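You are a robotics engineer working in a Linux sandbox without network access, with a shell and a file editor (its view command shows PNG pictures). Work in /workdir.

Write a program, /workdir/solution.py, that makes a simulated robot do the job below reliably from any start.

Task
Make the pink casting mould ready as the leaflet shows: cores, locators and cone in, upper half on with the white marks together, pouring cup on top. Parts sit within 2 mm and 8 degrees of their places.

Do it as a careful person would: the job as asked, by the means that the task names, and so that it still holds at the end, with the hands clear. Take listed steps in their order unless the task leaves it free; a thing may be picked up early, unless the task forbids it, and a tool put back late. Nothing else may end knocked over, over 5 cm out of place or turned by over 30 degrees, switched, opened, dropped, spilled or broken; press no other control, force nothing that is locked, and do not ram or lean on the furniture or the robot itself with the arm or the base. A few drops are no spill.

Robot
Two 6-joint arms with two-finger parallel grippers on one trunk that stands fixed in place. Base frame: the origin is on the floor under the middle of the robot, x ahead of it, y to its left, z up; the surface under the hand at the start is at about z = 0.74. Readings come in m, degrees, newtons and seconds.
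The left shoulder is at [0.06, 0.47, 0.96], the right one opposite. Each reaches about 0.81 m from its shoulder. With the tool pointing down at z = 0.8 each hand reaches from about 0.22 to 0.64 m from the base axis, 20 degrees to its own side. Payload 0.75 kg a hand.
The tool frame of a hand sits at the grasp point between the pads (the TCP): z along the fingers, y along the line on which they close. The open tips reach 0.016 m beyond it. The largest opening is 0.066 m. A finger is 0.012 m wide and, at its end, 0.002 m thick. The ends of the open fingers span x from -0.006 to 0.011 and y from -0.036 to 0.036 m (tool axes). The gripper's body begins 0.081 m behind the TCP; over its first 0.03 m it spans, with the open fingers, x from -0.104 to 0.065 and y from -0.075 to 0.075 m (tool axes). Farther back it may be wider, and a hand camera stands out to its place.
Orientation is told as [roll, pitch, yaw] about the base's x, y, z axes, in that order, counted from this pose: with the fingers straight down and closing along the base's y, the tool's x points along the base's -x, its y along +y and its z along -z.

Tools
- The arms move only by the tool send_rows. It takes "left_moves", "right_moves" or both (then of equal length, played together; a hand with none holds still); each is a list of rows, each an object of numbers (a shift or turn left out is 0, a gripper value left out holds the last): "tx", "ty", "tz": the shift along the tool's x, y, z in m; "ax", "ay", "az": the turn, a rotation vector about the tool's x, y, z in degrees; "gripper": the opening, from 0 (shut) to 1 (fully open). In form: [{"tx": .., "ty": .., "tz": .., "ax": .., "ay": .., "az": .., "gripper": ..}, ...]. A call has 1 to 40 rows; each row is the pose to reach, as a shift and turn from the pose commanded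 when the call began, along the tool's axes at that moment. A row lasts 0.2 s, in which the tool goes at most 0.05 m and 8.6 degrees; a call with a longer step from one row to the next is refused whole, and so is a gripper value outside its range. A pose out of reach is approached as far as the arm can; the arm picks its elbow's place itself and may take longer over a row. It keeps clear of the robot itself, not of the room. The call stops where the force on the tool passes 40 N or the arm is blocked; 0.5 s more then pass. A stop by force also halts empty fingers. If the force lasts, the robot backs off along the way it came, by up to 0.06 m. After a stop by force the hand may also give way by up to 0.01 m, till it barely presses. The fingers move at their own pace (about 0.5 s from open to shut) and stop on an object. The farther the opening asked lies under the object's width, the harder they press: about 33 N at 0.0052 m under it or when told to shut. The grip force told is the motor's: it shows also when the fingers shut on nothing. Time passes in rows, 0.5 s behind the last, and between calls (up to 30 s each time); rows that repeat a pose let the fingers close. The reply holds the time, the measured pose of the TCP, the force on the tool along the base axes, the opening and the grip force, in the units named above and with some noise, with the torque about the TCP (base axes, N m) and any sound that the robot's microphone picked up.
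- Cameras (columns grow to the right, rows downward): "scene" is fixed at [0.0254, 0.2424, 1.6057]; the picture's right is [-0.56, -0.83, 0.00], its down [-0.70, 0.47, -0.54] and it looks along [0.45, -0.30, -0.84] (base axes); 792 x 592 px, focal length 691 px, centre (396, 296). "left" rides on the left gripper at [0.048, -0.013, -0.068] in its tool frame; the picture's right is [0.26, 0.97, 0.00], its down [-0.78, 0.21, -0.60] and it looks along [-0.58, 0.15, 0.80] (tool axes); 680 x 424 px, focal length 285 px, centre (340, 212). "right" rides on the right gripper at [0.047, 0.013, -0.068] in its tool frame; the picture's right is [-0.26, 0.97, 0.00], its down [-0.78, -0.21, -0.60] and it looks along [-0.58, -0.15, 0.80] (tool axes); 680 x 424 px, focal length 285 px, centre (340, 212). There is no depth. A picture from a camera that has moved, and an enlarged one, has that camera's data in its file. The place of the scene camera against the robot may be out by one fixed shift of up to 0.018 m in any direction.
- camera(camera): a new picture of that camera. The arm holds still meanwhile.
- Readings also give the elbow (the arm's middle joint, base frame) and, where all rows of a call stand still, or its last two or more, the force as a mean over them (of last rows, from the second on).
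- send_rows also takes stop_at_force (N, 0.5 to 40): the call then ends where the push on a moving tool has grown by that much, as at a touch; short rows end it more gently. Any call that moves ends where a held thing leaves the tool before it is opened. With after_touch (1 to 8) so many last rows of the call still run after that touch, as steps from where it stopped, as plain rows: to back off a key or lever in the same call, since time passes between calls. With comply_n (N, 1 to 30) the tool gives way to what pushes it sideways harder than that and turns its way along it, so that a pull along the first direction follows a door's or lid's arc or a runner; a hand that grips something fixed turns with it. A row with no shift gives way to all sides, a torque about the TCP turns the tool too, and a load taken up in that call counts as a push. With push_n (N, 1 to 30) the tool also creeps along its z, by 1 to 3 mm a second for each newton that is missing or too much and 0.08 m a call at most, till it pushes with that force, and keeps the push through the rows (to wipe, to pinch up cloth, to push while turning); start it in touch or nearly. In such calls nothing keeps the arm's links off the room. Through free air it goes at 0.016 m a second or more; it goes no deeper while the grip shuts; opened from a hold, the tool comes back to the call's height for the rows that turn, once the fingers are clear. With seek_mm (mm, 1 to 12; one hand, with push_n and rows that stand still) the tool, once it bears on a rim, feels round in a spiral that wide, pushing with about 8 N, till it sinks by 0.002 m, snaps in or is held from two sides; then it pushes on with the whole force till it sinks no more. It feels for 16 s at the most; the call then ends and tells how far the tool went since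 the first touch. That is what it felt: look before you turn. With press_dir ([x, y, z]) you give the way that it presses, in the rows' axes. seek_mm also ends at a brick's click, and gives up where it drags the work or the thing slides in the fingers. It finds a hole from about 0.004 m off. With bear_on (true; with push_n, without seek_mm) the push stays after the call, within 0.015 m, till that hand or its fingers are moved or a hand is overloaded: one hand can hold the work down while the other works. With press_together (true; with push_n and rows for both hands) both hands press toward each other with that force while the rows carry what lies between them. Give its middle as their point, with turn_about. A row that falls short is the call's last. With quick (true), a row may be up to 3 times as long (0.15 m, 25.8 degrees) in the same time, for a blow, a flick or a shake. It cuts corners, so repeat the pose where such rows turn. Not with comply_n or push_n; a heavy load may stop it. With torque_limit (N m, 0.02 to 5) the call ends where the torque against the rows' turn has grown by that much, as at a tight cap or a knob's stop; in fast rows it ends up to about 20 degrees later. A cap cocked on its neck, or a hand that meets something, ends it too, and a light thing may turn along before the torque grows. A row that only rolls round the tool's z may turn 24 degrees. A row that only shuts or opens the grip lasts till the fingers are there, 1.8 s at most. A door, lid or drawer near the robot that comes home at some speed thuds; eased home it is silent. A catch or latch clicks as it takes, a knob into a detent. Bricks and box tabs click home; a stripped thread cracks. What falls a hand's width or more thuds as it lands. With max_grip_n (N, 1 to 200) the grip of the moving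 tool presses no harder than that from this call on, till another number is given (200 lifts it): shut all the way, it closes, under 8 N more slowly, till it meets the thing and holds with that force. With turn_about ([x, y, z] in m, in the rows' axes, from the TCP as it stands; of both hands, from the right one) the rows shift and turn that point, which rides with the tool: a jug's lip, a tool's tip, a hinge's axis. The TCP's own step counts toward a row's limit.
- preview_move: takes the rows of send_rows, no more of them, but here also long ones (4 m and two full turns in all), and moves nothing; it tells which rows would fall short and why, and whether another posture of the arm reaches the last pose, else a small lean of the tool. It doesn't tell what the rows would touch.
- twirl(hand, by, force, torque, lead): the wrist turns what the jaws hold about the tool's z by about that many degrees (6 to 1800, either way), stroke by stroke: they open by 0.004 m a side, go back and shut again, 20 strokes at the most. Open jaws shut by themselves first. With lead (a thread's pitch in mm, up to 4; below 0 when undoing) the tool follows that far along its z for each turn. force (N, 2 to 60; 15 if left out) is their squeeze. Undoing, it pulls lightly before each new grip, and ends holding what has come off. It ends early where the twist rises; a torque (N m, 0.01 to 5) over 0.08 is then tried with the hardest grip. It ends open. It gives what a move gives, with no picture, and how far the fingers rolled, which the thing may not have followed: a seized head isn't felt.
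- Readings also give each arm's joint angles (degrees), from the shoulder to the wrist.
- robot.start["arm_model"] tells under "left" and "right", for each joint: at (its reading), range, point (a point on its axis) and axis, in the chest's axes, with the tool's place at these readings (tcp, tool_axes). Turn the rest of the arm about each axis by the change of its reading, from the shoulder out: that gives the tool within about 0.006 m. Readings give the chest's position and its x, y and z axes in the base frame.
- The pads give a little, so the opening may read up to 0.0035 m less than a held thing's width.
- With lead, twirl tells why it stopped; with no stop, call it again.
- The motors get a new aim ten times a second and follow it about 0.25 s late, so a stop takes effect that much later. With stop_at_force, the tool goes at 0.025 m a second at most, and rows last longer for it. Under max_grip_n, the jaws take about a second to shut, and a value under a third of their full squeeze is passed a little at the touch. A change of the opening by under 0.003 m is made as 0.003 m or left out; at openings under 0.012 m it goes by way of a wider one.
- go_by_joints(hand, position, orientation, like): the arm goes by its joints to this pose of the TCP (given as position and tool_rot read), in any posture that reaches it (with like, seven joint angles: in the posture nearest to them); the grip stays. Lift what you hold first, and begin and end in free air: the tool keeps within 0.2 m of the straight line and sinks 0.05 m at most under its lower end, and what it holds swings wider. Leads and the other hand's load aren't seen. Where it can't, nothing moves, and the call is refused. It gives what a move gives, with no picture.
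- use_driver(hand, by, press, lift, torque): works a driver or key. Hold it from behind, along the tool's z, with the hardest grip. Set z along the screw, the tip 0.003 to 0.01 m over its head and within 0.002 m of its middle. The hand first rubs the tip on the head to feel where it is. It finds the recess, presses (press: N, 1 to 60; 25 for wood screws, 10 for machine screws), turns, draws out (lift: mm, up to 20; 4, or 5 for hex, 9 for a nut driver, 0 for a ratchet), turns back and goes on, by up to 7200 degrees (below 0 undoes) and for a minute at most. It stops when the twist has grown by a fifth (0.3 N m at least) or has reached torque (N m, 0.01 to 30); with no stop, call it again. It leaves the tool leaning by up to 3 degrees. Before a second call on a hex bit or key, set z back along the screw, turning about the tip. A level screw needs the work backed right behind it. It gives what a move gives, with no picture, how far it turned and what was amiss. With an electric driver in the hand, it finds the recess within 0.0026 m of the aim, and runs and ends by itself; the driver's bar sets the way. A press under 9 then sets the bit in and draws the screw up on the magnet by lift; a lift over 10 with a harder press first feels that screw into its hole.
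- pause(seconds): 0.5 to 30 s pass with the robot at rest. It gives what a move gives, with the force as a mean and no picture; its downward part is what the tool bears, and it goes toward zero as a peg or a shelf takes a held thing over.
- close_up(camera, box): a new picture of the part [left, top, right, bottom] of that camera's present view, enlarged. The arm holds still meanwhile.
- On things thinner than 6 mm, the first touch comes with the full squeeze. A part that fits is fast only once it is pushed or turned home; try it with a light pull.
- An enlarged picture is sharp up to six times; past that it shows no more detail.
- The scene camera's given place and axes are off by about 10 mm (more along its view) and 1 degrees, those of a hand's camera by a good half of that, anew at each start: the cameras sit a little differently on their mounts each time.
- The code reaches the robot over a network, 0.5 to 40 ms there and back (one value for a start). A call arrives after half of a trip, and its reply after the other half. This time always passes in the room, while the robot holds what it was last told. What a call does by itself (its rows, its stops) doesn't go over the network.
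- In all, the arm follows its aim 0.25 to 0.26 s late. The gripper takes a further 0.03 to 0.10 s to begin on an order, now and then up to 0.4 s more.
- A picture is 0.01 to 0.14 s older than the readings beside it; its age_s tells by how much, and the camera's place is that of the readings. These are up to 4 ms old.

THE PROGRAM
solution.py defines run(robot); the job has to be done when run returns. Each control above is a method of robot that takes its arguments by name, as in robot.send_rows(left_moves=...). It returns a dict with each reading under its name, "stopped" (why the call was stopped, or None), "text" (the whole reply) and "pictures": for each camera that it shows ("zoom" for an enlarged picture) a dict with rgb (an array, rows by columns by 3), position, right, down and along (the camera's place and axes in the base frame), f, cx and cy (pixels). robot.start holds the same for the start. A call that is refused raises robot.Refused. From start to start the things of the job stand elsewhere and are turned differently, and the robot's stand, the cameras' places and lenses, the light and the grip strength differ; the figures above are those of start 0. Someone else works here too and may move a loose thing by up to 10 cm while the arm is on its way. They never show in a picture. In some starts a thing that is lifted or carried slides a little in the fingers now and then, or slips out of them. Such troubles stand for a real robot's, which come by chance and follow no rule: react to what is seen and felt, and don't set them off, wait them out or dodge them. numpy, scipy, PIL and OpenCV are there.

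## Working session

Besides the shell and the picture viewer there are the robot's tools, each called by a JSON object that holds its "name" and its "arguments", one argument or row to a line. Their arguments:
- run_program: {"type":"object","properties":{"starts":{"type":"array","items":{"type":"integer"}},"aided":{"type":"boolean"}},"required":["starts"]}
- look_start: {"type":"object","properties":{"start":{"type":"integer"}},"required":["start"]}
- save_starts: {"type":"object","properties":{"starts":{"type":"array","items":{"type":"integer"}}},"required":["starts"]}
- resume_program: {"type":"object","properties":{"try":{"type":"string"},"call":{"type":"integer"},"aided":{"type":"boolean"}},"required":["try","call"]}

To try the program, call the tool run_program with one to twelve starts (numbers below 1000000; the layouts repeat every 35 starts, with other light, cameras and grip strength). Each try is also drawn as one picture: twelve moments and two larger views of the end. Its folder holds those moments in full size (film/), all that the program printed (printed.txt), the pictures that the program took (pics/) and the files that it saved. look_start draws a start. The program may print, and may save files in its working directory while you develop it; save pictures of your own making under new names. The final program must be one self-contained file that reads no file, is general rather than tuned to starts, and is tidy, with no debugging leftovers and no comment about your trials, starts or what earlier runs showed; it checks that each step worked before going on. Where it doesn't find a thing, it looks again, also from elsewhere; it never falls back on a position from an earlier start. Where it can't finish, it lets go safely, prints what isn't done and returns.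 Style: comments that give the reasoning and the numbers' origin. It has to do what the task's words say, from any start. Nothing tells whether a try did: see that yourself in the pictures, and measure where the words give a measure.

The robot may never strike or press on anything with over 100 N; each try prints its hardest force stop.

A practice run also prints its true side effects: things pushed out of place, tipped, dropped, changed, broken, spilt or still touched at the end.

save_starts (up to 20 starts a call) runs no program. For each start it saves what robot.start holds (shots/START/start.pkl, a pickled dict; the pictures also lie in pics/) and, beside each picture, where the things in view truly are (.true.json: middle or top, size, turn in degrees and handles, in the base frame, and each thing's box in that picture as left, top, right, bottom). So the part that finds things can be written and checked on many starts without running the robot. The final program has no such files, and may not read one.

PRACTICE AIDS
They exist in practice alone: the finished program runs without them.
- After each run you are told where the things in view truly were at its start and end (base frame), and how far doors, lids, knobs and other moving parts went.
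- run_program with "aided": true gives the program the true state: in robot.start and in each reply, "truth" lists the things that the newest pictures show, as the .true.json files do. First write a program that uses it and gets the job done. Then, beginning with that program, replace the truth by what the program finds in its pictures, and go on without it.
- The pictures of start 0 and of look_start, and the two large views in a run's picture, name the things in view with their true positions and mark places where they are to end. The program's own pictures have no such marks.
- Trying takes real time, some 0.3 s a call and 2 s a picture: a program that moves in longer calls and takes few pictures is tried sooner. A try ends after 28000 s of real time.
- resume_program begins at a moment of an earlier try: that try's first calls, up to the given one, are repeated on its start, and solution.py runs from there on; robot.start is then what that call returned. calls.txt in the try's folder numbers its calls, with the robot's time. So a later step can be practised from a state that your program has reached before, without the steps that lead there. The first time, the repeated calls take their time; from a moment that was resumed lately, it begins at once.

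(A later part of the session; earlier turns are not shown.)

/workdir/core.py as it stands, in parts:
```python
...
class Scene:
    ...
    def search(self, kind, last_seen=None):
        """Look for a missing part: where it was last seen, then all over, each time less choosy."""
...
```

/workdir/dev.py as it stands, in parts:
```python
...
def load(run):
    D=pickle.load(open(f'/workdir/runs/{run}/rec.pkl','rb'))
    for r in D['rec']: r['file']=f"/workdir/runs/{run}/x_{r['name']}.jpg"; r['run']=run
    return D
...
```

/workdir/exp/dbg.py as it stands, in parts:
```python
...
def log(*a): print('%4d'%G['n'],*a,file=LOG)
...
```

```bash
cd /workdir && ./py -c "
import pickle
s=pickle.load(open('shots/7/start.pkl','rb'))
for k,v in s['arm_model']['right'].items():
    if k=='joints':
        for j in v: print(j)
    else: print(k,v)
"; for s in 16; do grep -v TEXT runs/017_start$s/log.txt | grep -v "learn\|carried\|  held\|settle\|  gap" | sed -n '/ 1[4-9][0-9] /,$p' | cut -c1-150 | head -190; done
```

```text
at [54.82, 31.57, 0.0, 49.87, 0.03, 99.44, 54.71]
range [[-175.0, 175.0], [-104.0, 70.0], [0.0, 0.0], [2.0, 178.0], [-175.0, 175.0], [-105.0, 126.0], [-175.0, 175.0]]
point [[0.06, -0.47, -0.0481], [0.06, -0.47, 0.0], [0.06, -0.47, 0.0], [0.1797, -0.3002, 0.2244], [0.2937, -0.1385, 0.2542], [0.3506, -0.0577, 0.269], [0.3496, -0.059, 0.1643]]
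axis [[0.0, 0.0, 1.0], [-0.8174, 0.5761, 0.0], [0.0, 0.0, 0.0], [-0.8174, 0.5761, 0.0], [0.5697, 0.8083, 0.1488], [-0.8174, 0.5761, 0.0006], [-0.0094, -0.0124, -0.9999]]
slides [False, False, False, False, False, False, False]
tcp [0.3488, -0.0601, 0.0693]
tool_axes [[-1.0, -0.0011, 0.0086], [-0.0012, 0.9999, -0.0123], [-0.0086, -0.0124, -0.9999]]
 141   recognise locator [368. 198. 747.] lean 86 0.68 TRUE [-1.5 -0.7 -0.2] t90
 141 missing {}
 141 PICK cone [621.  97. 764.] lean 0 left tilt 40 camdown roll -0 width 26.0 
 143   confirm cone 0.92 True [-0.5  0.1 -1.   0.   0.   0. ] TRUE [-0.8  0.9  1. ] t0
 148 INSERT cone [ 0.  0. -6.] tilt 40 camdown
 156   swing from [ 2.  -1.4  7.8] calls 3 to [ 2.1 -1.5  5.7]
 158 restate left [ 0.  -0.4 -0.5 -0.   0.   0.2]
 159   seek [ 0.6 -8.1  0.1 -0.3 -0.9  1.1] dt 17
 160   down False [ 2.9 -9.7  5.7] [  4.1 -11.2   7.1  -8.3  -7.7   1. ] [-0.1, 2.0, 4.8] TRUE [-0.2  0.7  0.1] t11
 163 CANNOT PUT
 165 ASIDE cone
 166 SET DOWN cone [ 330. -130.  752.] lean 0 tilt 31
 171   at [ 1.7  0.1  0.  -0.  -0.   0.5]
 171 LOSE cone [ 332. -130.  752.] lean 0
 171 examine [ 331.7 -129.9  752. ]
 178   recognise cone [ 333. -129.  752.] lean 2 0.65 TRUE [ 1.4 -1.5  0.3] t0
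 178 PICK cone [ 333. -129.  752.] lean 0 right tilt 10 camdown roll 0 width 26.0 
 181   confirm cone 0.90 True [0.1 0.2 0.5 0.  0.  0. ] TRUE [ 1.3 -1.7 -0.5] t0
 186 INSERT cone [ 0.  0. -6.] tilt 10 camdown
 195   swing from [0.9 0.2 4. ] calls 4 to [1.7 0.9 6. ]
 197 STOPPED send_rows stopped in row 2 (right hand): it sank and bears again, or is held from two sides; the commanded pose is now the measured one
 197 restate right [-0.  -0.5 -0.5  0.  -0.3  0.1]
 198   seek [-0.5 -0.9 -1.7  1.  -0.9  0.7] dt 12
 199   down False [1.4 0.2 4.3] [ 3.2  1.4 -1.3  2.1 -0.5  0.6] [2.9, 1.9, 1.5] TRUE [-2.5 -0.9  6.4] t17
 202 CANNOT PUT
 204 INSERT cone [ 0.  0. -6.] tilt 6 camup
 215   swing from [0.6 0.7 4.7] calls 4 to [-0.2 -0.1  0.3]
 216   down True [-0.2 -0.1  0.3] [-0.2 -0.1  0.4 -0.1  0.5 -0. ] [-5.4, -4.0, 1.9] TRUE [ 0.1  0.8 -0.3] t0
 220   seated cone True 0.99 1.00 0.2 2.2 TRUE [0.3 0.6 0. ] t0
 220 PICK drop core [397. -29. 763.] lean 0 right tilt 5 camup roll 0 width 12.7 
 222   confirm drop core 0.70 True [ 0.2 -0.7  0.6 -0.   0.  -0.5] TRUE [-2.6 -2.8 -0.6] t0
 226 STOPPED send_rows stopped in row 5 (right hand): the held thing left the tool; the commanded pose is now the measured one
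 227 restate right [-0.  -1.4 -0.9  0.1  0.6 -0. ]
 228 NO GRIP gap 0.0
 228 LOSE drop core [401. -28. 762.] lean 2
 228 examine [400.9 -27.6 762. ]
 233   recognise drop core [414. -43. 759.] lean 91 0.68 TRUE [-1.8 -3.2 -2. ] t90
 233 PICK drop core [448.  39. 763.] lean 0 right tilt 20 camup roll -0 width 12.7 
 236   confirm drop core 0.68 True [ 0.4 -0.1  0.1  0.   0.   0.5] TRUE [-2.1  1.2 -0.1] t0
 241 INSERT drop core [-36.8  36.8 -10. ] tilt 20 camup
 251   swing from [1.1 1.6 7.5] calls 4 to [-0.2 -0.3  0.4]
 252   down True [-0.2 -0.3  0.4] [-0.  -1.5  0.4 -2.9 -0.4 -0.9] [-5.6, -2.5, 2.4] TRUE [-1.6  2.6  0.8] t0
 256   seated drop core True 0.60 0.62 0.1 4.1 TRUE [-1.5  1.7  0. ] t0
 256 PICK drop core [406.  87. 763.] lean 0 left tilt 25 camdown roll -0 width 12.7 
 259   confirm drop core 0.74 True [ 1.4 -1.2  0.3  0.  -0.   1.4] TRUE [-2.7 -1.4 -0.3] t0
 264 INSERT drop core [ 36.8 -36.8 -10. ] tilt 25 camdown
 265 STOPPED send_rows stopped in row 12 (left hand): the held thing left the tool; the commanded pose is now the measured one
 266 restate left [-0.1 -1.5 -0.4  0.1  0.2 -0.3]
 267 NO GRIP gap 0.0
 267 LOSE drop core [457.   1. 762.] lean 0
 267 examine [457.    0.8 762. ]
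 269 survey 4 ()
 281 examine [424.  16. 762.]
 286   recognise drop core [420.  18. 759.] lean 91 0.71 TRUE [-1.4 -4.1 -2.2] t90
 286 missing {}
 286 PICK drop core [420.  18. 759.] lean 90 right tilt 28 camdown roll 0 width 22.0 
 289   confirm drop core 0.78 True [-0.1  0.6  0.2  0.   0.   0.3] TRUE [-1.3 -4.6 -1.8] t90
 299 CANNOT PUT
 302 SET DOWN drop core [330. -60. 746.] lean 90 tilt 11
 307   at [-0.1  0.8  0.   0.2  0.   0.1]
 307 PICK drop core [330. -59. 746.] lean 90 left tilt 40 camdown roll 0 width 22.0 
 312   confirm drop core 0.56 True [ 0.9  2.9 -0.1  0.  -0.  -0.6] TRUE [-0.7  3.6 -1.1] t90
 321 CANNOT PUT
 325 SET DOWN drop core [430.  20. 759.] lean 90 tilt 54
 330   at [ 1.7 -2.   0.1  0.  -0.4  0.2]
 330 PICK drop core [432.  18. 759.] lean 90 left tilt 31 camdown roll 0 width 22.0 
 332   confirm drop core 0.20 False [ 4.2  2.1  0.  -0.  -0.  -1.1] TRUE [ 1.9 -0.9 -0.6] t90
 332 LOSE drop core [432.  18. 759.] lean 90
 332 examine [431.7  18.  758.6]
 337   recognise drop core [442.  19. 757.] lean 90 0.72 TRUE [-4.5  0.2  0.7] t90
 337 PICK drop core [442.  19. 758.] lean 90 left tilt 44 camup roll -0 width 22.0 
 339   confirm drop core 0.91 True [-0.4 -0.9 -0.3 -0.  -0.   0.3] TRUE [-4.   1.1 -0. ] t90
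 347 SET DOWN drop core [430.  70. 758.] lean 90 tilt 34
 352   at [ 0.3  1.   0.   0.2  0.1 -0.1]
 352 PICK drop core [430.  71. 758.] lean 90 right tilt 50 camdown roll 0 width 12.9 
 356   confirm drop core 0.57 True [ 1.5  5.2  0.5 -0.  -0.   1.7] TRUE [-2.9 -2.8  1.4] t90
 365 SET DOWN drop core [ 330. -200.  751.] lean 0 tilt 41
 370   at [-0.5  0.2  0.   0.  -0.  -0.1]
 370 PICK drop core [ 330. -200.  751.] lean 0 right tilt 0 camdown roll 0 width 12.7 
 372   confirm drop core 0.64 True [ 0.7  0.8  0.5 -0.  -0.  -1. ] TRUE [ 2.8 -0.9 -0.5] t0
 377 INSERT drop core [ 36.8  36.8 -10. ] tilt 1 camdown
 386   swing from [0.9 1.6 5.8] calls 4 to [0.  0.2 0.2]
 387   down True [0.  0.2 0.2] [-0.1  0.3  0.4  0.1  0.3  0.5] [-10.4, -7.2, 7.5] TRUE [ 2.8  1.3 -0.4] t0
 391   seated drop core True 0.45 0.46 0.1 1.4 TRUE [1.9 1.8 0. ] t0
 391 PICK drop core [461. 125. 763.] lean 0 left tilt 25 camdown roll 0 width 12.7 
 395   confirm drop core 0.70 True [ 0.8 -1.3  0.3  0.   0.   0.1] TRUE [-1.9  2.6 -0.3] t0
 400 INSERT drop core [ 36.8 -36.8 -10. ] tilt 25 camdown
 410   swing from [-0.4 -0.   3.2] calls 4 to [-0.1  0.3  0.4]
 411   down True [-0.1  0.3  0.4] [-0.   0.4  0.5  0.2 -0.1 -0.4] [-3.1, 3.9, 3.7] TRUE [ 1.6 -1.9 -0.4] t0
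 415   seated drop core True 0.73 0.74 0.2 0.9 TRUE [ 1.8 -1.8  0. ] t0
 415 PICK drop core [414. -43. 758.] lean 90 right tilt 10 camup roll 0 width 17.2 PINCH
 420   confirm drop core 0.84 True [ 0.5  0.5 -1.1  0.   0.   0.6] TRUE [-2.2 -3.6 -0.4] t90
 424 ASIDE drop core
 425 SET DOWN drop core [ 330. -130.  746.] lean 90 tilt 10
 430   at [-1.  -0.8 -0.  -0.1  0.3  0.2]
 430 LOSE drop core [ 329. -131.  746.] lean 90
 430 examine [ 329.  -130.8  746.5]
 434   recognise drop core [ 329. -131.  747.] lean 89 0.76 TRUE [-1.8 -2.6 -2.1] t90
 434 PICK drop core [ 329. -131.  747.] lean 90 right tilt 29 camdown roll 0 width 22.0 
 438   confirm drop core 0.84 True [ 1.2  0.3 -0.2  0.  -0.   0.5] TRUE [-2.9 -2.8 -1.4] t90
 447 SET DOWN drop core [330. -10. 746.] lean 90 tilt 14
 452   at [-0.7  0.3  0.   0.3  0.   0.1]
 452 PICK drop core [329. -10. 746.] lean 90 left tilt 40 camdown roll 0 width 22.0 
 457   confirm drop core 0.54 True [-1.6  5.3 -0.6  0.  -0.   0.9] TRUE [-0.7  2.3 -0.6] t90
 466 SET DOWN drop core [430.  20. 758.] lean 90 tilt 45
 471   at [ 1.4 -0.2  0.  -0.4 -0.   0.2]
 471 PICK drop core [431.  20. 758.] lean 90 right tilt 50 camdown roll -0 width 12.9 
 476   confirm drop core 0.20 False [-0.8 -5.4  0.2  0.   0.  -0.3] TRUE [ 0.4 -5.4 -1.4] t90
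 476 LOSE drop core [431.  20. 758.] lean 90
 476 examine [431.4  19.8 758.2]
 481   recognise drop core [432.  12. 759.] lean 91 0.72 TRUE [-1.2 -3.4 -2. ] t90
 481 PICK drop core [432.  12. 759.] lean 90 right tilt 15 camdown roll 0 width 22.0 
 483   confirm drop core 0.85 True [ 0.2  0.3 -0.7 -0.  -0.   0.1] TRUE [-1.4 -3.7 -0.8] t90
 491 SET DOWN drop core [330. -60. 746.] lean 90 tilt 10
 496   at [-0.3  0.1  0.  -0.1  0.  -0.3]
 496 PICK drop core [330. -60. 746.] lean 90 right tilt 40 camdown roll 0 width 22.0 
 498   confirm drop core 0.54 True [-0.4 -3.8 -0.8 -0.  -0.  -0.6] TRUE [-0.3 -4.4 -0.4] t90
 506 CANNOT PUT
 510 SET DOWN drop core [330. -10. 746.] lean 90 tilt 14
 515   at [ 0.6  1.8  5.1  0.3 -0.1  0.1]
 515 PICK drop core [331.  -8. 751.] lean 90 right tilt 40 camup roll 0 width 16.8 
 518   confirm drop core 0.31 False [-0.2 -1.1 -0.1  0.  -0.   3.4] TRUE [-10.   -1.6  -6.2] t90
 518 LOSE drop core [331.  -8. 751.] lean 90
 518 examine [330.6  -8.2 751.3]
 523   recognise drop core [324.  -8. 748.] lean 90 0.77 TRUE [-3.5 -3.  -2.5] t90
 523 PICK drop core [324.  -8. 747.] lean 90 left tilt 49 camdown roll 0 width 22.0 
 528   confirm drop core 0.66 True [-0.2 -2.9  1.1  0.   0.   1.7] TRUE [-2.9 -0.1 -2.6] t90
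 536 STOPPED send_rows stopped in row 9 (left hand): the held thing left the tool; the commanded pose is now the measured one
 537 restate left [-0.1 -1.5  0.2 -0.3  0.2  0.7]
 538 NO GRIP gap 0.0
 538 LOSE drop core [374.  26. 762.] lean 65
 538 examine [373.9  25.7 762. ]
 543   recognise drop core [384.  31. 747.] lean 90 0.71 TRUE [ 0.5 -0.9  1.4] t90
 543 PICK drop core [384.  31. 746.] lean 90 left tilt 50 camdown roll 0 width 23.1 PINCH
 546   confirm drop core 0.95 True [-1.1 -1.3  0.8 -0.   0.  -0.6] TRUE [1.5 0.4 0.7] t90
 550 ASIDE drop core
 551 SET DOWN drop core [430. 210. 758.] lean 90 tilt 50
 556   at [ 0.7 -1.5  0.   0.  -0.1 -0.1]
 556 LOSE drop core [431. 208. 758.] lean 90
 556 examine [430.8 208.5 758.5]
 560   recognise drop core [440. 213. 759.] lean 90 0.75 TRUE [-1.1  1.7 -2.2] t90
 560 PICK drop core [440. 213. 759.] lean 90 left tilt 18 camup roll 0 width 22.0 
 562   confirm drop core 0.86 True [-0.7  1.7 -1.6  0.  -0.  -0.1] TRUE [-0.4  0.   0.1] t90
 566 STOPPED send_rows stopped in row 5 (left hand): the held thing left the tool; the commanded pose is now the measured one
 567 restate left [-0.  -1.5 -0.3  0.   0.1 -0.1]
 568 NO GRIP gap 0.0
 568 LOSE drop core [444. 215. 762.] lean 90
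 568 examine [444.  215.2 762. ]
 573   recognise drop core [437. 222. 758.] lean 90 0.85 TRUE [-0.5  0.1 -0.5] t90
 573 PICK drop core [437. 222. 759.] lean 90 left tilt 20 camdown roll 0 width 22.0 
 575   confirm drop core 0.90 True [-0.6 -0.7 -1.1 -0.  -0.  -0.3] TRUE [ 0.1  0.7 -0.4] t90
 582 SET DOWN drop core [460. 150. 758.] lean 90 tilt 8
 587   at [ 0.6 -0.1  0.   0.  -0.  -0.1]
 587 PICK drop core [461. 150. 758.] lean 90 left tilt 40 camdown roll 0 width 22.0 
 589   confirm drop core 0.52 True [ 2.   4.4 -1.2 -0.  -0.   0.5] TRUE [-1.6  0.8  0.1] t90
 598 SET DOWN drop core [430.  90. 758.] lean 90 tilt 49
 603   at [ 0.9 -2.2  4.6 -0.8 -0.4 -0.3]
 603 PICK drop core [431.  88. 763.] lean 90 right tilt 50 camdown roll -1 width 12.9 
 608   confirm drop core 0.48 True [-1.4  1.8 -1.9 -0.  -0.  -0.3] TRUE [ 0.5 -0.7 -0.8] t90
 615 INSERT drop core [-36.8 -36.8 -10. ] tilt 38 camup
 626   swing from [ 0.6  0.7 -0.5] calls 4 to [1.1 2.8 4.6]
 628   down True [1.8 3.8 3.6] [  0.1  -0.    2.9 -12.3   5.1   1.2] [-9.7, -9.3, 11.3] TRUE [-2.5 -2.3  2.8] t15
 632   seated drop core False 0.18 0.46 0.2 6.9 TRUE [-1.5  1.2  5. ] t15
 632 LOSE drop core [550. -42. 773.] lean 0
 632 inspect
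 638   seated cone True 0.85 0.85 0.3 0.3 TRUE [0.8 0.5 0. ] t0
 638   seated drop core True 0.54 0.55 0.3 0.7 TRUE [3.  1.8 0. ] t0
 638   seated drop core True 0.42 0.45 0.5 1.6 TRUE [-0.5  2.8  0. ] t0
 638   seated drop core False 0.22 0.46 0.3 6.1 TRUE [-1.5  1.2  5. ] t15
 638   seated drop core True 0.41 0.46 0.2 2.0 TRUE [ 2.1 -1.7  0. ] t0
 638   seated round core False 0.12 0.15 0.2 2.2 TRUE [   1.8 -126.2  -10. ] t0
 638   seated round core False 0.03 0.33 0.1 4.0 TRUE [-53.5 -69.5 -10. ] t0
 638   seated round core False -0.01 0.09 0.1 3.4 TRUE [-49.2 140.2 -10. ] t0
 638   seated round core False 0.08 0.11 0.1 7.1 TRUE [  6.1  83.5 -10. ] t0
 638   seated locator False 0.13 0.81 0.2 8.8 TRUE [ 43.5 161.  -14. ] t0
 638   seated locator False 0.08 0.09 0.2 3.6 TRUE [-101.2  162.8  -14. ] t0
 638   seated locator False 0.15 0.17 0.2 0.7 TRUE [-56.5  63.5 -14. ] t0
 638 inspected True 4
 638 examine [550.5 -42.1 773. ]
 642   recognise drop core [551. -40. 778.] lean 11 0.32 TRUE [-2.2 -0.8  0.4] t15
 642 PICK drop core [551. -40. 778.] lean 11 right tilt 19 camdown roll -3 width 12.7 
 644   confirm drop core 0.50 True [-0.  -1.   0.  -3.3  1.   0.6] TRUE [-2.3 -0.5  0.5] t15
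 649 NO GRIP gap 0.0
 652 LOSE drop core [551. -40. 778.] lean 11
 652 inspect
 656   seated cone True 0.84 0.84 0.3 0.3 TRUE [0.8 0.6 0. ] t0
 656   seated drop core True 0.50 0.52 0.2 1.1 TRUE [3.  1.9 0. ] t0
 656   seated drop core True 0.40 0.46 0.2 1.4 TRUE [-0.5  2.8  0. ] t0
 656   seated drop core False 0.17 0.40 0.1 5.3 TRUE [-1.5  0.3  5. ] t14
 656   seated drop core True 0.34 0.38 0.5 1.9 TRUE [ 2.1 -1.6  0. ] t0
```

```bash
cd /workdir && cat > exp/an4.py <<'E'
import re,glob,sys
import numpy as np
np.set_printoptions(precision=1,suppress=True,linewidth=220)
V=lambda s:np.array(s.split(),float)
rows=[]
for f in sorted(sum([glob.glob('runs/%s_*/log.txt'%a) for a in sys.argv[1:]],[])):
    k=None; seek=None
    for l in open(f):
        m=re.search(r'INSERT (\w+).*tilt (\d+) (\w+)',l)
        if m: k=m[1]; tilt=m[2]+m[3][3]
        m=re.search(r'swing from \[(.*?)\] calls (\d+) to \[(.*?)\]',l)
        if m: a,c,b=V(m[1]),int(m[2]),V(m[3]); seek=None
        m=re.search(r'seek \[(.*?)\] dt (\d+)',l)
        if m: seek=V(m[1]),int(m[2])
        m=re.search(r'(\d+) +down (\w+) \[(.*?)\] \[(.*?)\].* t(\d+)',l)
        if m: rows.append((seek is not None,k,np.hypot(*b[:2]),b[2],c,tilt,m[2],seek,V(m[3])[2],int(m[5]),f.split('/')[1],m[1]))
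for k in sorted({r[1] for r in rows}):
    R=[r for r in rows if r[1]==k]; print(k,'n',len(R),'direct ok',sum(not r[0] and r[6]=='True' for r in R),'direct fail',sum(not r[0] and r[6]!='True' for r in R),'seek ok',sum(r[0] and r[6]=='True' for r in R),'seek fail',sum(r[0] and r[6]!='True' for r in R))
for r in sorted(rows,key=lambda r:r[:3]):
    if r[0] or r[6]!='True': print('%-8s off %.1f z %4.1f calls %d %4s %-5s'%r[1:7],r[7] and (r[7][0][:3],r[7][1]),'end %.1f t%d %s %s'%r[8:])
E
./py exp/an4.py 017 | sed 's/array//'
```

```text
cone n 12 direct ok 5 direct fail 0 seek ok 5 seek fail 2
drop n 46 direct ok 33 direct fail 1 seek ok 9 seek fail 3
locator n 38 direct ok 14 direct fail 0 seek ok 17 seek fail 7
pouring n 10 direct ok 9 direct fail 1 seek ok 0 seek fail 0
round n 47 direct ok 30 direct fail 2 seek ok 11 seek fail 4
upper n 10 direct ok 8 direct fail 0 seek ok 0 seek fail 2
drop     off 1.8 z  7.2 calls 4  24u False None end 4.3 t8 017_start1 281
pouring  off 1.3 z 10.8 calls 4  38u False None end 11.3 t1 017_start16 968
round    off 2.0 z  5.9 calls 2  11u False None end 5.4 t4 017_start20 327
round    off 2.0 z  6.2 calls 1   1d False None end 5.9 t2 017_start0 396
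cone     off 0.1 z  3.6 calls 1   0u True  (([-1.5, -0.8, -4.4]), 19) end -0.8 t0 017_start7 156
cone     off 0.6 z  4.7 calls 4  45d True  (([-0.2, -0.4, -4.9]), 6) end -0.2 t0 017_start20 196
cone     off 0.8 z  5.4 calls 2  46d True  (([ 0.2, -1. , -5.2]), 7) end 0.2 t0 017_start0 197
cone     off 1.5 z  5.6 calls 3  15u True  (([-0.6, -0.1, -5.6]), 7) end -0.0 t1 017_start9 164
cone     off 1.6 z  5.7 calls 4  26d True  (([ 1.2,  0.8, -5.8]), 6) end -0.0 t0 017_start6 176
cone     off 1.9 z  6.0 calls 4  10d False (([-0.5, -0.9, -1.7]), 12) end 4.3 t17 017_start16 199
cone     off 2.6 z  5.7 calls 3  40d False (([ 0.6, -8.1,  0.1]), 17) end 5.7 t11 017_start16 160
drop     off 0.7 z  7.8 calls 2   1d True  (([-0. ,  0.3, -7.5]), 5) end 0.3 t0 017_start6 222
drop     off 1.0 z  8.8 calls 4  20d True  (([-0.5,  0.1, -8.1]), 6) end 0.7 t1 017_start0 268
drop     off 1.3 z  8.0 calls 2   5d True  (([-1. ,  0.4, -7.5]), 5) end 0.5 t1 017_start20 258
drop     off 1.5 z  8.0 calls 4  16d True  (([-0.7, -0.3, -8. ]), 5) end 0.0 t0 017_start0 244
drop     off 2.8 z  8.6 calls 4  35d True  (([-1.2,  0.9, -6.2]), 6) end 1.8 t4 017_start20 283
drop     off 2.8 z  8.1 calls 2  17u True  (([-1.1, -0.8, -8.6]), 8) end -0.5 t4 017_start7 180
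drop     off 3.0 z  8.6 calls 3  24u True  (([-2.5,  3. , -4.9]), 15) end 0.2 t1 017_start1 252
drop     off 3.4 z  9.9 calls 2  15d False (([-3.6,  4.3, -5.6]), 17) end 3.2 t9 017_start9 192
drop     off 3.4 z  9.6 calls 3  20d True  (([ -3. ,  -2.7, -11.1]), 18) end -1.5 t176 017_start7 589
drop     off 3.5 z  9.9 calls 3   6d True  (([-1.9, -2.4, -8.8]), 9) end 1.1 t2 017_start7 419
drop     off 3.7 z  9.6 calls 4  16d False (([ 0.7,  5.8, -2. ]), 18) end 6.7 t179 017_start7 532
drop     off 4.3 z  9.7 calls 2  25d False (([ 6.1,  0.6, -2.1]), 18) end 7.4 t20 017_start1 211
locator  off 0.6 z  4.9 calls 4  16d True  (([-0.1, -0.2, -4.4]), 9) end 0.5 t1 017_start20 503
locator  off 0.7 z  4.5 calls 3  21d True  (([-0.5,  0.3, -4.3]), 8) end 0.2 t2 017_start11 503
locator  off 0.7 z  5.1 calls 4  49d True  (([-0.9, -1.4, -5.1]), 19) end -0.0 t1 017_start6 467
locator  off 0.8 z  4.5 calls 4  12d True  (([-1.2, -1.9, -4.7]), 13) end -0.2 t0 017_start1 586
locator  off 0.8 z  3.9 calls 4  10u True  (([ 0.1, -0. , -4.8]), 4) end -0.9 t1 017_start0 550
locator  off 0.9 z  5.1 calls 4   6d True  (([-5. ,  2.6, -5.7]), 19) end -0.7 t1 017_start6 495
locator  off 1.0 z  5.3 calls 4  44d True  (([-0.3,  1. , -5.1]), 7) end 0.2 t1 017_start20 477
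locator  off 1.2 z  5.3 calls 3  30d True  (([ 0.6, -0.1, -4.9]), 4) end 0.4 t6 017_start16 827
locator  off 1.4 z  5.0 calls 3  21u True  (([-0.1,  0.5, -4.9]), 6) end 0.1 t1 017_start0 482
locator  off 1.4 z  6.3 calls 3  29u True  (([ 0.3,  0.6, -5.3]), 11) end 1.0 t0 017_start7 814
locator  off 1.5 z  5.3 calls 1  29d True  (([-0.1,  0. , -5.7]), 8) end -0.4 t1 017_start9 613
locator  off 1.6 z  4.9 calls 3  26d True  (([-0.1, -0.9, -5. ]), 10) end -0.2 t4 017_start0 507
locator  off 1.7 z  5.4 calls 4   4u True  (([-0.4, -0.5, -5.9]), 5) end -0.4 t1 017_start1 670
locator  off 2.3 z  5.8 calls 4  39d True  (([-0.7, -5.1, -4.7]), 11) end 1.0 t11 017_start11 559
locator  off 2.4 z  7.1 calls 2  40u False (([-9.2,  1.1,  0.4]), 12) end 7.5 t1 017_start18 474
locator  off 2.7 z  6.2 calls 4  22d True  (([-4.6,  4.6, -5.4]), 8) end 0.8 t10 017_start7 780
locator  off 3.0 z  6.1 calls 4  33d False (([10.8,  1.3, -0.3]), 14) end 5.8 t3 017_start18 387
locator  off 3.0 z  6.7 calls 4  33d True  (([-0.9, -0.6, -6.1]), 15) end 0.6 t4 017_start18 399
locator  off 3.2 z  6.1 calls 4  40u False (([9.5, 0.5, 0. ]), 14) end 6.1 t3 017_start18 464
locator  off 3.2 z  6.9 calls 4  40u False (([ 1. ,  4.6, -4.5]), 19) end 2.3 t2 017_start18 496
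locator  off 3.3 z  4.9 calls 4  50u True  (([-1.7, -4.2, -4.2]), 18) end 0.7 t4 017_start1 550
locator  off 3.7 z  5.4 calls 4  20u False (([ -1.2, -11.5,  -0.4]), 16) end 4.9 t0 017_start1 616
locator  off 4.2 z  7.3 calls 2  40u False (([4.4, 3.3, 0. ]), 19) end 7.3 t1 017_start18 483
locator  off 4.3 z  6.5 calls 4  10u False (([ 0.8, -7.9, -0.1]), 14) end 6.4 t1 017_start11 611
round    off 1.2 z  7.8 calls 4  30d True  (([-0. ,  0.3, -7.9]), 6) end -0.1 t0 017_start20 428
round    off 1.4 z  7.9 calls 4  14u True  (([-0.6,  0.1, -8.2]), 6) end -0.4 t2 017_start6 357
round    off 1.8 z  8.2 calls 2  25d True  (([ 0.5, -0.5, -8.6]), 8) end -0.4 t2 017_start16 707
round    off 1.8 z  7.1 calls 4   4u True  (([-0.4,  0.7, -8.2]), 6) end -1.1 t5 017_start18 275
round    off 1.8 z  6.6 calls 1   6d True  (([-0.5, -0.4, -8.1]), 5) end -1.5 t1 017_start9 520
round    off 1.9 z  7.7 calls 4  40d True  (([ 0.4,  0.5, -8.2]), 5) end -0.5 t4 017_start7 729
round    off 2.5 z  8.5 calls 3  21d True  (([-0.9,  0.9, -8.6]), 6) end -0.0 t2 017_start4 471
round    off 2.8 z  8.6 calls 4  30d False (([ 3.5, -6.4, -3. ]), 18) end 5.6 t19 017_start20 388
round    off 3.0 z  7.1 calls 4  20d True  (([-0.4, -0.5, -7.1]), 8) end -0.0 t6 017_start9 459
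round    off 3.2 z  6.8 calls 4  14u True  (([-0.7,  1.5, -8.6]), 13) end -1.8 t1 017_start4 446
round    off 3.4 z  9.2 calls 2  40d False (([-0.1,  0. , -1.1]), 18) end 8.1 t11 017_start11 441
round    off 3.5 z  8.4 calls 2  21d True  (([ 0.8, -0.1, -9.1]), 7) end -0.7 t13 017_start9 486
round    off 4.2 z  8.9 calls 4  31d True  (([-0.8,  0.8, -9.7]), 6) end -0.9 t7 017_start20 453
round    off 4.5 z  8.9 calls 4  15d False (([-2.4,  1.9, -2.4]), 18) end 6.0 t15 017_start0 337
round    off 6.3 z  8.7 calls 4  15u False (([ 8.4, -3.2, -2.8]), 18) end 5.8 t3 017_start7 620
upper    off 3.6 z 13.7 calls 4  20u False (([-0.2,  1.4, -3.4]), 18) end 4.6 t3 017_start1 712
upper    off 6.8 z 13.2 calls 4  20u False (([-6.2,  7.8,  1.6]), 12) end 14.8 t0 017_start1 701
```

```bash
cd /workdir && grep -v TEXT runs/017_start1/log.txt | sed -n '/ 67[0-9] /,$p' | grep -v "seated .* True" | cut -c1-170 | head -60; for s in 0 4 6 9 11 16 18 20; do echo == $s; grep -v TEXT runs/017_start$s/log.txt | sed -n '/PICK upper/,/closed/p' | grep "lift\|carried\|swing\|down\|held" | cut -c1-150; done
```

```text
 670   held 0.77 0.80 0.80 [ 0.2 -0.1 -0.6  0.1 -0.9  0. ] gap 12.5 TRUE [0.8 0.2 0.2] t1
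 670   down True [ 0.9  0.4 -0.4] [ 0.8  0.4  0.1 -0.4  0.2 -0.3] [-1.0, -0.4, 4.0] TRUE [0.8 0.2 0.2] t1
 674   learn right [ 1.1 -1.   0.7  0.2  0.2  0.1] True
 674 inspect
 676   learn right [ 1.3 -0.9  0.7  0.2 -0.  -0.2] True
 679   learn right [-1.1 -0.7  0.   0.2  0.3 -0.1] True
 679 inspected True 12
 679 PICK upper half [ 450. -305.  773.] lean 0 right tilt 20 camup roll 0 width 43.4 
 682   confirm upper half 0.77 True [-1.8  1.3 -1.1  0.   0.   0. ] TRUE [ 4.9 -1.1  1.1] t0
 684   settle [ 0.3 -0.3  2.1] -> [ 0.3 -0.3  2.1  0.1 -0.2 -0.2] 0
 686   lift tq 8.0 [ 2.4 -0.5 63.1  0.  -0.1 -0. ] 1
 686   gap 43.2
 687   held 0.79 0.79 0.79 [ 1.  -0.   0.6  0.9  0.2 -0.3] gap 43.2 TRUE [ 3.9 -0.3  1.7] t0
 687 INSERT upper half [0. 0. 0.] tilt 20 camup
 691   carried [ 3.   0.1  3.2  0.4 -0.5 -0.5] tq 10.3
 693   held 0.76 0.77 0.77 [-0.4  0.1  1.9 -0.4  0.  -0.2] gap 43.0 TRUE [0.1 0.5 0.4] t1
 697   swing from [2.7 2.2 5.1] calls 4 to [ 5.1  4.5 13.2]
 699 restate right [-0.1 -1.1 -0.7 -0.4 -0.4 -0.1]
 700   seek [-6.2  7.8  1.6 -0.2 -0.9 -1.4] dt 12
 701   held 0.75 0.74 0.74 [-0.7 -0.2 -0.5  0.4 -2.   0.1] gap 43.0 TRUE [-0.3 -0.1 -0. ] t0
 701   down False [-0.6 12.1 14.8] [-2.1 11.7 15.   0.  -0.1 -0.9] [-2.4, -1.2, -1.8] TRUE [-0.3 -0.1 -0. ] t0
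 703   held 0.76 0.76 0.76 [ 0.   0.1 -0.   0.1  0.   0. ] gap 43.0 TRUE [-0.7  0.6 -0. ] t1
 707   swing from [2.4 0.3 6.5] calls 4 to [ 2.7  2.4 13.7]
 709 restate right [-0.  -1.1 -0.8 -0.4 -0.3  0.1]
 710   seek [-0.2  1.4 -3.4 -0.6 -0.8  1.7] dt 18
 712   held 0.76 0.76 0.76 [-1.5  0.2 -0.7 -0.2 -4.7 -0.1] gap 43.0 TRUE [0.3 0.3 0.3] t3
 712   down False [4.4 3.4 4.6] [ 1.7  1.4  4.7 -2.6  1.6  2.6] [-6.5, -6.0, 4.3] TRUE [0.3 0.3 0.3] t3
 715 LOSE upper half [450. -83. 793.] lean 0
 720   upper [451.5 -82.  772.2] lean 0.3 score 0.68 TRUE [-0.4  0.6 -0.2] t0
 720 PICK pouring cup [527. 199. 775.] lean 0 left tilt 30 camdown roll 0 width 52.0 
 723   confirm pouring cup 0.77 True [ 0.2 -0.   0.6  0.   0.   0. ] TRUE [-4.1  1.4 -0.6] t0
 727   settle [-0.4 -1.  -2.2] -> [ 1.2 -0.3  0.6 -0.3  0.1  0.2] 2
 729   gap 51.4
 730   held 0.61 0.64 0.63 [-0.   0.6  0.1 -1.4 -0.2  0.8] gap 51.4 TRUE [-4.   1.2 -0.7] t2
 730 INSERT pouring cup [ 0.  0. 28.] tilt 30 camdown
 732   carried [ 2.3 -0.3 -7.1  0.2  0.7  0.3] tq 8.8
 733   closed 0.98 [-1.3  1.6 -1.3]
 735   held 0.63 0.63 0.62 [ 0.4 -0.2  0.4  0.2 -0.1 -0.1] gap 51.1 TRUE [-0.1  0.5  0.4] t1
 736   closed 0.96 [ 0.8 -0.7 -0.1]
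 739   swing from [ 2.3 -0.2  5.2] calls 3 to [ 0.7 -0.4 -0.1]
 740   held 0.63 0.64 0.62 [-0.2  0.   0.1  0.1 -0.4 -0. ] gap 50.9 TRUE [0.1 0.2 0.3] t0
 740   down True [ 0.7 -0.4 -0.1] [ 1.  -0.7 -0.1 -0.4  0.1  0. ] [-2.4, 3.7, 5.2] TRUE [0.1 0.2 0.3] t0
 743 LOSE pouring cup [451. -81. 823.] lean 0
 743 inspect
 747   closed 0.83 [ 0.3 -0.5  0.2]
 749   closed 0.88 [-0.1 -0.5  0.6]
 749 inspected True 14
 751 END 2481s cpu 51s pics 204 c1 d1 d1.1 d1.1 d2 d1 r1 r1 r1 r1 l1.1 l1.1 l2.1 l1.1 u2.2 p1
== 0
 568   lift tq 10.3 [-0.5  0.5 63.9  0.  -0.3 -0.1] 1
 569   held 0.75 0.76 0.76 [ 0.1  0.3  0.1  0.1 -0.2  0.7] gap 43.5 TRUE [-0.5 -1.8  0.1] t0
 572   carried [ 1.4  1.7  2.   0.3 -0.2  0. ] tq 10.6
 574   held 0.74 0.74 0.74 [ 0.  -0.   0.1  0.   0.1 -0. ] gap 43.5 TRUE [ 0.9 -1.2 -0. ] t1
 576   swing from [2.2 2.5 5.5] calls 2 to [1.  0.2 0.4]
 577   held 0.74 0.74 0.74 [-0.1  0.  -0.1 -0.  -0.1  0.1] gap 43.5 TRUE [ 0.9 -1.1  0.5] t0
 577   down True [1.  0.2 0.4] [ 1.   0.2  0.5 -0.1 -0.  -0.2] [-0.8, -1.1, 0.2] TRUE [ 0.9 -1.1  0.5] t0
 585 PICK pouring cup [488. 217. 775.] lean 0 left tilt 25 camdown roll 0 width 52.0 
 595   held 0.70 0.70 0.69 [-0.4  0.3  0.2 -0.4 -0.2  0.2] gap 51.3 TRUE [ 3.2 -1.6  0.2] t0
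 595 INSERT pouring cup [ 0.  0. 28.] tilt 25 camdown
 597   carried [ -3.3   1.3 -11.2   0.5   0.9  -0.1] tq 8.8
== 4
 557   lift tq 8.4 [ 1.5  0.  62.  -0.2 -0.1 -0.3] 1
 558   held 0.76 0.76 0.76 [-0.2  0.4  0.1  0.2 -0.2  0.1] gap 43.3 TRUE [ 0.5 -0.4  0.6] t0
 561   carried [ 3.6  2.1  0.2  0.3 -0.2 -0.1] tq 10.4
 563   held 0.76 0.76 0.76 [ 0.1 -0.1  0.1 -0.  -0.  -0.2] gap 43.3 TRUE [-1.2 -0.2  0.5] t1
 567   swing from [1.4 1.5 5. ] calls 4 to [0.3 0.2 0.5]
 568   held 0.77 0.77 0.77 [-0.  -0.  -0.1 -0.1 -0.3  0. ] gap 43.3 TRUE [-1.  -0.   0.4] t0
 568   down True [0.3 0.2 0.5] [ 0.1  0.1  0.6 -0.3  0.1 -0.2] [-0.3, -1.4, 0.5] TRUE [-1.  -0.   0.4] t0
 586   held 0.76 0.76 0.76 [-0.2 -0.1  0.2 -0.1 -1.1 -0. ] gap 49.8 TRUE [-1.1  0.5 -1.1] t0
 588   carried [-0.9 -0.8 -1.7  0.2  0.4  0.2] tq 8.4
== 6
 548   lift tq 8.8 [ 2.1  1.6 64.3  0.3 -0.4  0.3] 1
 549   held 0.71 0.71 0.63 [ 0.5  0.3 -0.1  0.2 -0.2  0.3] gap 43.1 TRUE [-0.1  1.1  1. ] t1
 550   carried [ 0.8  1.9  4.3  0.4 -0.4 -0. ] tq 10.7
 552   held 0.75 0.75 0.75 [-0.   0.1 -0.1  0.   0.   0. ] gap 43.1 TRUE [-1.8  0.2  0.4] t1
 556   swing from [1.8 1.4 6.1] calls 4 to [ 0.2 -0.2  0.8]
 557   held 0.74 0.74 0.74 [-0.   0.  -0.   0.  -0.1  0. ] gap 43.1 TRUE [-1.3  0.6  0.2] t0
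 557   down True [ 0.2 -0.2  0.8] [ 0.1 -0.2  0.8  0.   0.1  0.1] [-0.9, -2.0, -1.8] TRUE [-1.3  0.6  0.2] t0
 565 PICK pouring cup [464. 220. 775.] lean 0 left tilt 10 camdown roll 0 width 52.0 
 575   held 0.60 0.60 0.61 [-0.4  0.  -0.2 -0.3 -0.5  0.1] gap 50.2 TRUE [-0.1  0.6 -0.6] t0
 575 INSERT pouring cup [ 0.  0. 28.] tilt 10 camdown
 577   carried [-0.1  0.2 -1.9 -0.1  0.3  0. ] tq 8.5
== 9
 670   lift tq 10.2 [-0.5  0.2 62.2  0.   0.3  0. ] 1
 671   held 0.78 0.78 0.78 [ 0.1  0.2  0.2  0.4 -0.3  0.1] gap 43.5 TRUE [-0.4 -0.8  0.3] t0
 674   carried [ 2.3  0.8  4.8  0.6 -0.4  0.3] tq 10.5
 676   held 0.77 0.77 0.77 [ 0.  -0.1 -0.   0.   0.  -0. ] gap 43.5 TRUE [-0.3 -0.  -0.1] t1
 678   swing from [0.8 2.4 5.6] calls 2 to [1.  0.3 1.9]
 680   held 0.78 0.78 0.78 [-0.2  0.  -0.  -0.  -0.7  0. ] gap 43.5 TRUE [ 0.2 -0.3  0.3] t0
 680   down True [1.5 0.6 0.7] [ 1.   0.4  0.7 -0.   0.2  0.2] [-2.1, -0.8, 1.5] TRUE [ 0.2 -0.3  0.3] t0
 688 PICK pouring cup [371. 183. 775.] lean 0 left tilt 30 camdown roll 0 width 52.0 
 697   held 0.72 0.73 0.72 [-0.4  0.1  0.3 -0.  -0.2  0. ] gap 51.2 TRUE [ 2.1  1.1 -0.1] t0
 697 INSERT pouring cup [ 0.  0. 28.] tilt 30 camdown
 699   carried [-1.3 -0.4 -3.3  0.1  0.2 -0.1] tq 8.7
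== 11
 635   lift tq 10.6 [ 1.   0.2 62.1 -0.1 -0.1  0.2] 1
 636   held 0.76 0.76 0.76 [ 0.5  0.   0.2  0.  -0.2  0. ] gap 43.1 TRUE [ 0.8 -1.6 -0.6] t0
 638   carried [ 2.1  1.   1.9  0.4 -0.6 -0.1] tq 11.3
 640   held 0.76 0.76 0.76 [-0.1 -0.   0.1  0.  -0.1  0. ] gap 43.1 TRUE [ 1.8 -1.3  0.2] t0
 644   swing from [-0.8  0.7  6.3] calls 4 to [-0.2 -0.3 -0.5]
 645   held 0.78 0.79 0.78 [-0.1  0.1 -0.   0.1 -0.2  0. ] gap 43.1 TRUE [ 2.2 -1.1  0.4] t0
 645   down True [-0.2 -0.3 -0.5] [-0.3 -0.5 -0.4 -0.1  0.3 -0. ] [0.0, 1.1, -2.3] TRUE [ 2.2 -1.1  0.4] t0
 652 PICK pouring cup [447. 124. 775.] lean 0 left tilt 30 camdown roll -0 width 52.0 
 661   held 0.84 0.84 0.84 [-0.1 -0.1  0.3  0.1 -0.3 -0.1] gap 50.0 TRUE [ 0.9  0.5 -0.4] t0
 661 INSERT pouring cup [ 0.  0. 28.] tilt 29 camdown
 663   carried [ -0.    1.6 -10.5   0.5   0.4  -0. ] tq 8.7
== 16
 909   lift tq 10.6 [ 0.6 -0.4 66.7  0.  -0.4 -0.1] 1
 910   held 0.78 0.78 0.78 [-0.   0.2  0.3 -0.5 -0.1 -0.2] gap 43.2 TRUE [ 4.5 -0.6 -0.2] t0
 913   carried [ 2.2  2.7  5.4  0.6 -0.8  0. ] tq 11.3
 915   held 0.76 0.76 0.76 [ 0.1  0.1  0.1  0.  -0.2  0. ] gap 43.2 TRUE [ 0.4 -0.8 -0.4] t1
 918   swing from [1.8 1.2 5.9] calls 3 to [ 1.4 -0.1  0.7]
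 919   held 0.75 0.75 0.75 [-0.1  0.   0.   0.  -0.1  0. ] gap 43.2 TRUE [ 0.6 -0.6  0.3] t1
 919   down True [ 1.4 -0.1  0.7] [ 1.4 -0.2  0.7 -0.  -0.1 -0.2] [-0.3, 0.8, -2.2] TRUE [ 0.6 -0.6  0.3] t1
 938   held 0.67 0.67 0.67 [-1.1  0.1  1.1  0.2 -1.1 -0.6] gap 49.6 TRUE [-0.4  0.8  2. ] t68
 940   carried [-0.5  0.6 -2.6  0.2  0.2  0. ] tq 7.7
 941   held 0.72 0.73 0.72 [ 0.   0.1 -0.   0.   0.1 -0.1] gap 49.6 TRUE [ 1.7 -1.5 -2. ] t67
 946 PICK pouring cup [330. -71. 759.] lean 67 right tilt 32 camdown roll 0 width 52.0 
 956   held 0.63 0.64 0.63 [-0.5 -0.1 -0.5  0.1 -3.1  0. ] gap 49.6 TRUE [ 1.2 -2.6 -1.2] t68
 958   carried [-0.3 -0.8  1.7  0.  -0.4  0. ] tq 7.1
== 18
 545   lift tq 8.7 [-0.5 -0.  60.6 -0.   0.2  0.1] 1
 546   held 0.76 0.76 0.76 [ 0.2 -0.  -0.2 -0.  -0.3 -0.3] gap 42.9 TRUE [ 0.9  2.5 -0.7] t0
 549   carried [ 0.6  1.5  1.9  0.3 -0.3  0. ] tq 10.4
 551   held 0.78 0.78 0.78 [-0.1  0.1  0.   0.1  0.1  0.2] gap 42.9 TRUE [0.2 1.8 0.2] t1
 554   swing from [1.9 1.9 5. ] calls 2 to [0.5 1.2 0.9]
 555   held 0.79 0.79 0.79 [-0.1  0.1  0.   0.  -0.4 -0.1] gap 42.9 TRUE [-0.2  2.1  0.1] t0
 555   down True [0.5 1.2 0.9] [ 0.5  1.   0.9 -0.1 -0.1 -0.1] [0.5, 1.6, -1.1] TRUE [-0.2  2.1  0.1] t0
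 563 PICK pouring cup [523. 202. 775.] lean 0 left tilt 15 camdown roll 0 width 52.0 
 571   held 0.55 0.56 0.54 [-0.2  0.1 -2.5 -0.2 -0.4  0. ] gap 51.0 TRUE [-1.3  2.4 -2.3] t1
 571 INSERT pouring cup [ 0.  0. 28.] tilt 15 camdown
 572   carried [-0.8  0.2 -1.5  0.3  0.3  0.1] tq 8.6
== 20
 573   lift tq 10.4 [-0.2  0.3 59.7 -0.1  0.   0.1] 1
 574   held 0.76 0.76 0.76 [ 0.6  0.2  0.1  0.1 -0.3  0.4] gap 43.2 TRUE [-0.9 -0.8 -0.8] t0
 577   carried [ 3.7  1.6  2.4  0.6 -0.4  0. ] tq 11.6
 579   held 0.76 0.76 0.76 [-0.1  0.1  0.1  0.1  0.2  0.1] gap 43.2 TRUE [-0.5 -0.8  0.3] t1
 583   swing from [0.  1.6 4.2] calls 4 to [ 0.3 -1.  -0.9]
 584   held 0.76 0.76 0.76 [-0.  0.  0.  0.  0.  0.] gap 43.2 TRUE [ 0.1 -0.4  0.9] t0
 584   down True [ 0.3 -1.  -0.9] [ 0.2 -1.  -0.9  0.   0.1 -0.1] [-2.0, -1.3, -0.4] TRUE [ 0.1 -0.4  0.9] t0
 602   held 0.67 0.68 0.68 [-0.1 -0.  -0.7  0.  -0.6  0.2] gap 49.6 TRUE [-1.4  2.1 -1.1] t68
 603   carried [ 1.1 -0.4 -0.6  0.1  0.1 -0. ] tq 6.7
 604   held 0.68 0.68 0.68 [-0.  -0.   0.1 -0.  -0.  -0.1] gap 49.6 TRUE [-1.4 -0.2 -0.8] t67
 609 PICK pouring cup [430. 181. 771.] lean 67 left tilt 32 camdown roll 0 width 52.0 
 616   held 0.54 0.54 0.52 [ 0.3  0.1  0.8 -0.3  2.9 -0.2] gap 49.6 TRUE [-2.4  0.4  0.2] t68
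 617   carried [ 0.6  2.4 -0.9  0.1  0.2  0.4] tq 8.0
```

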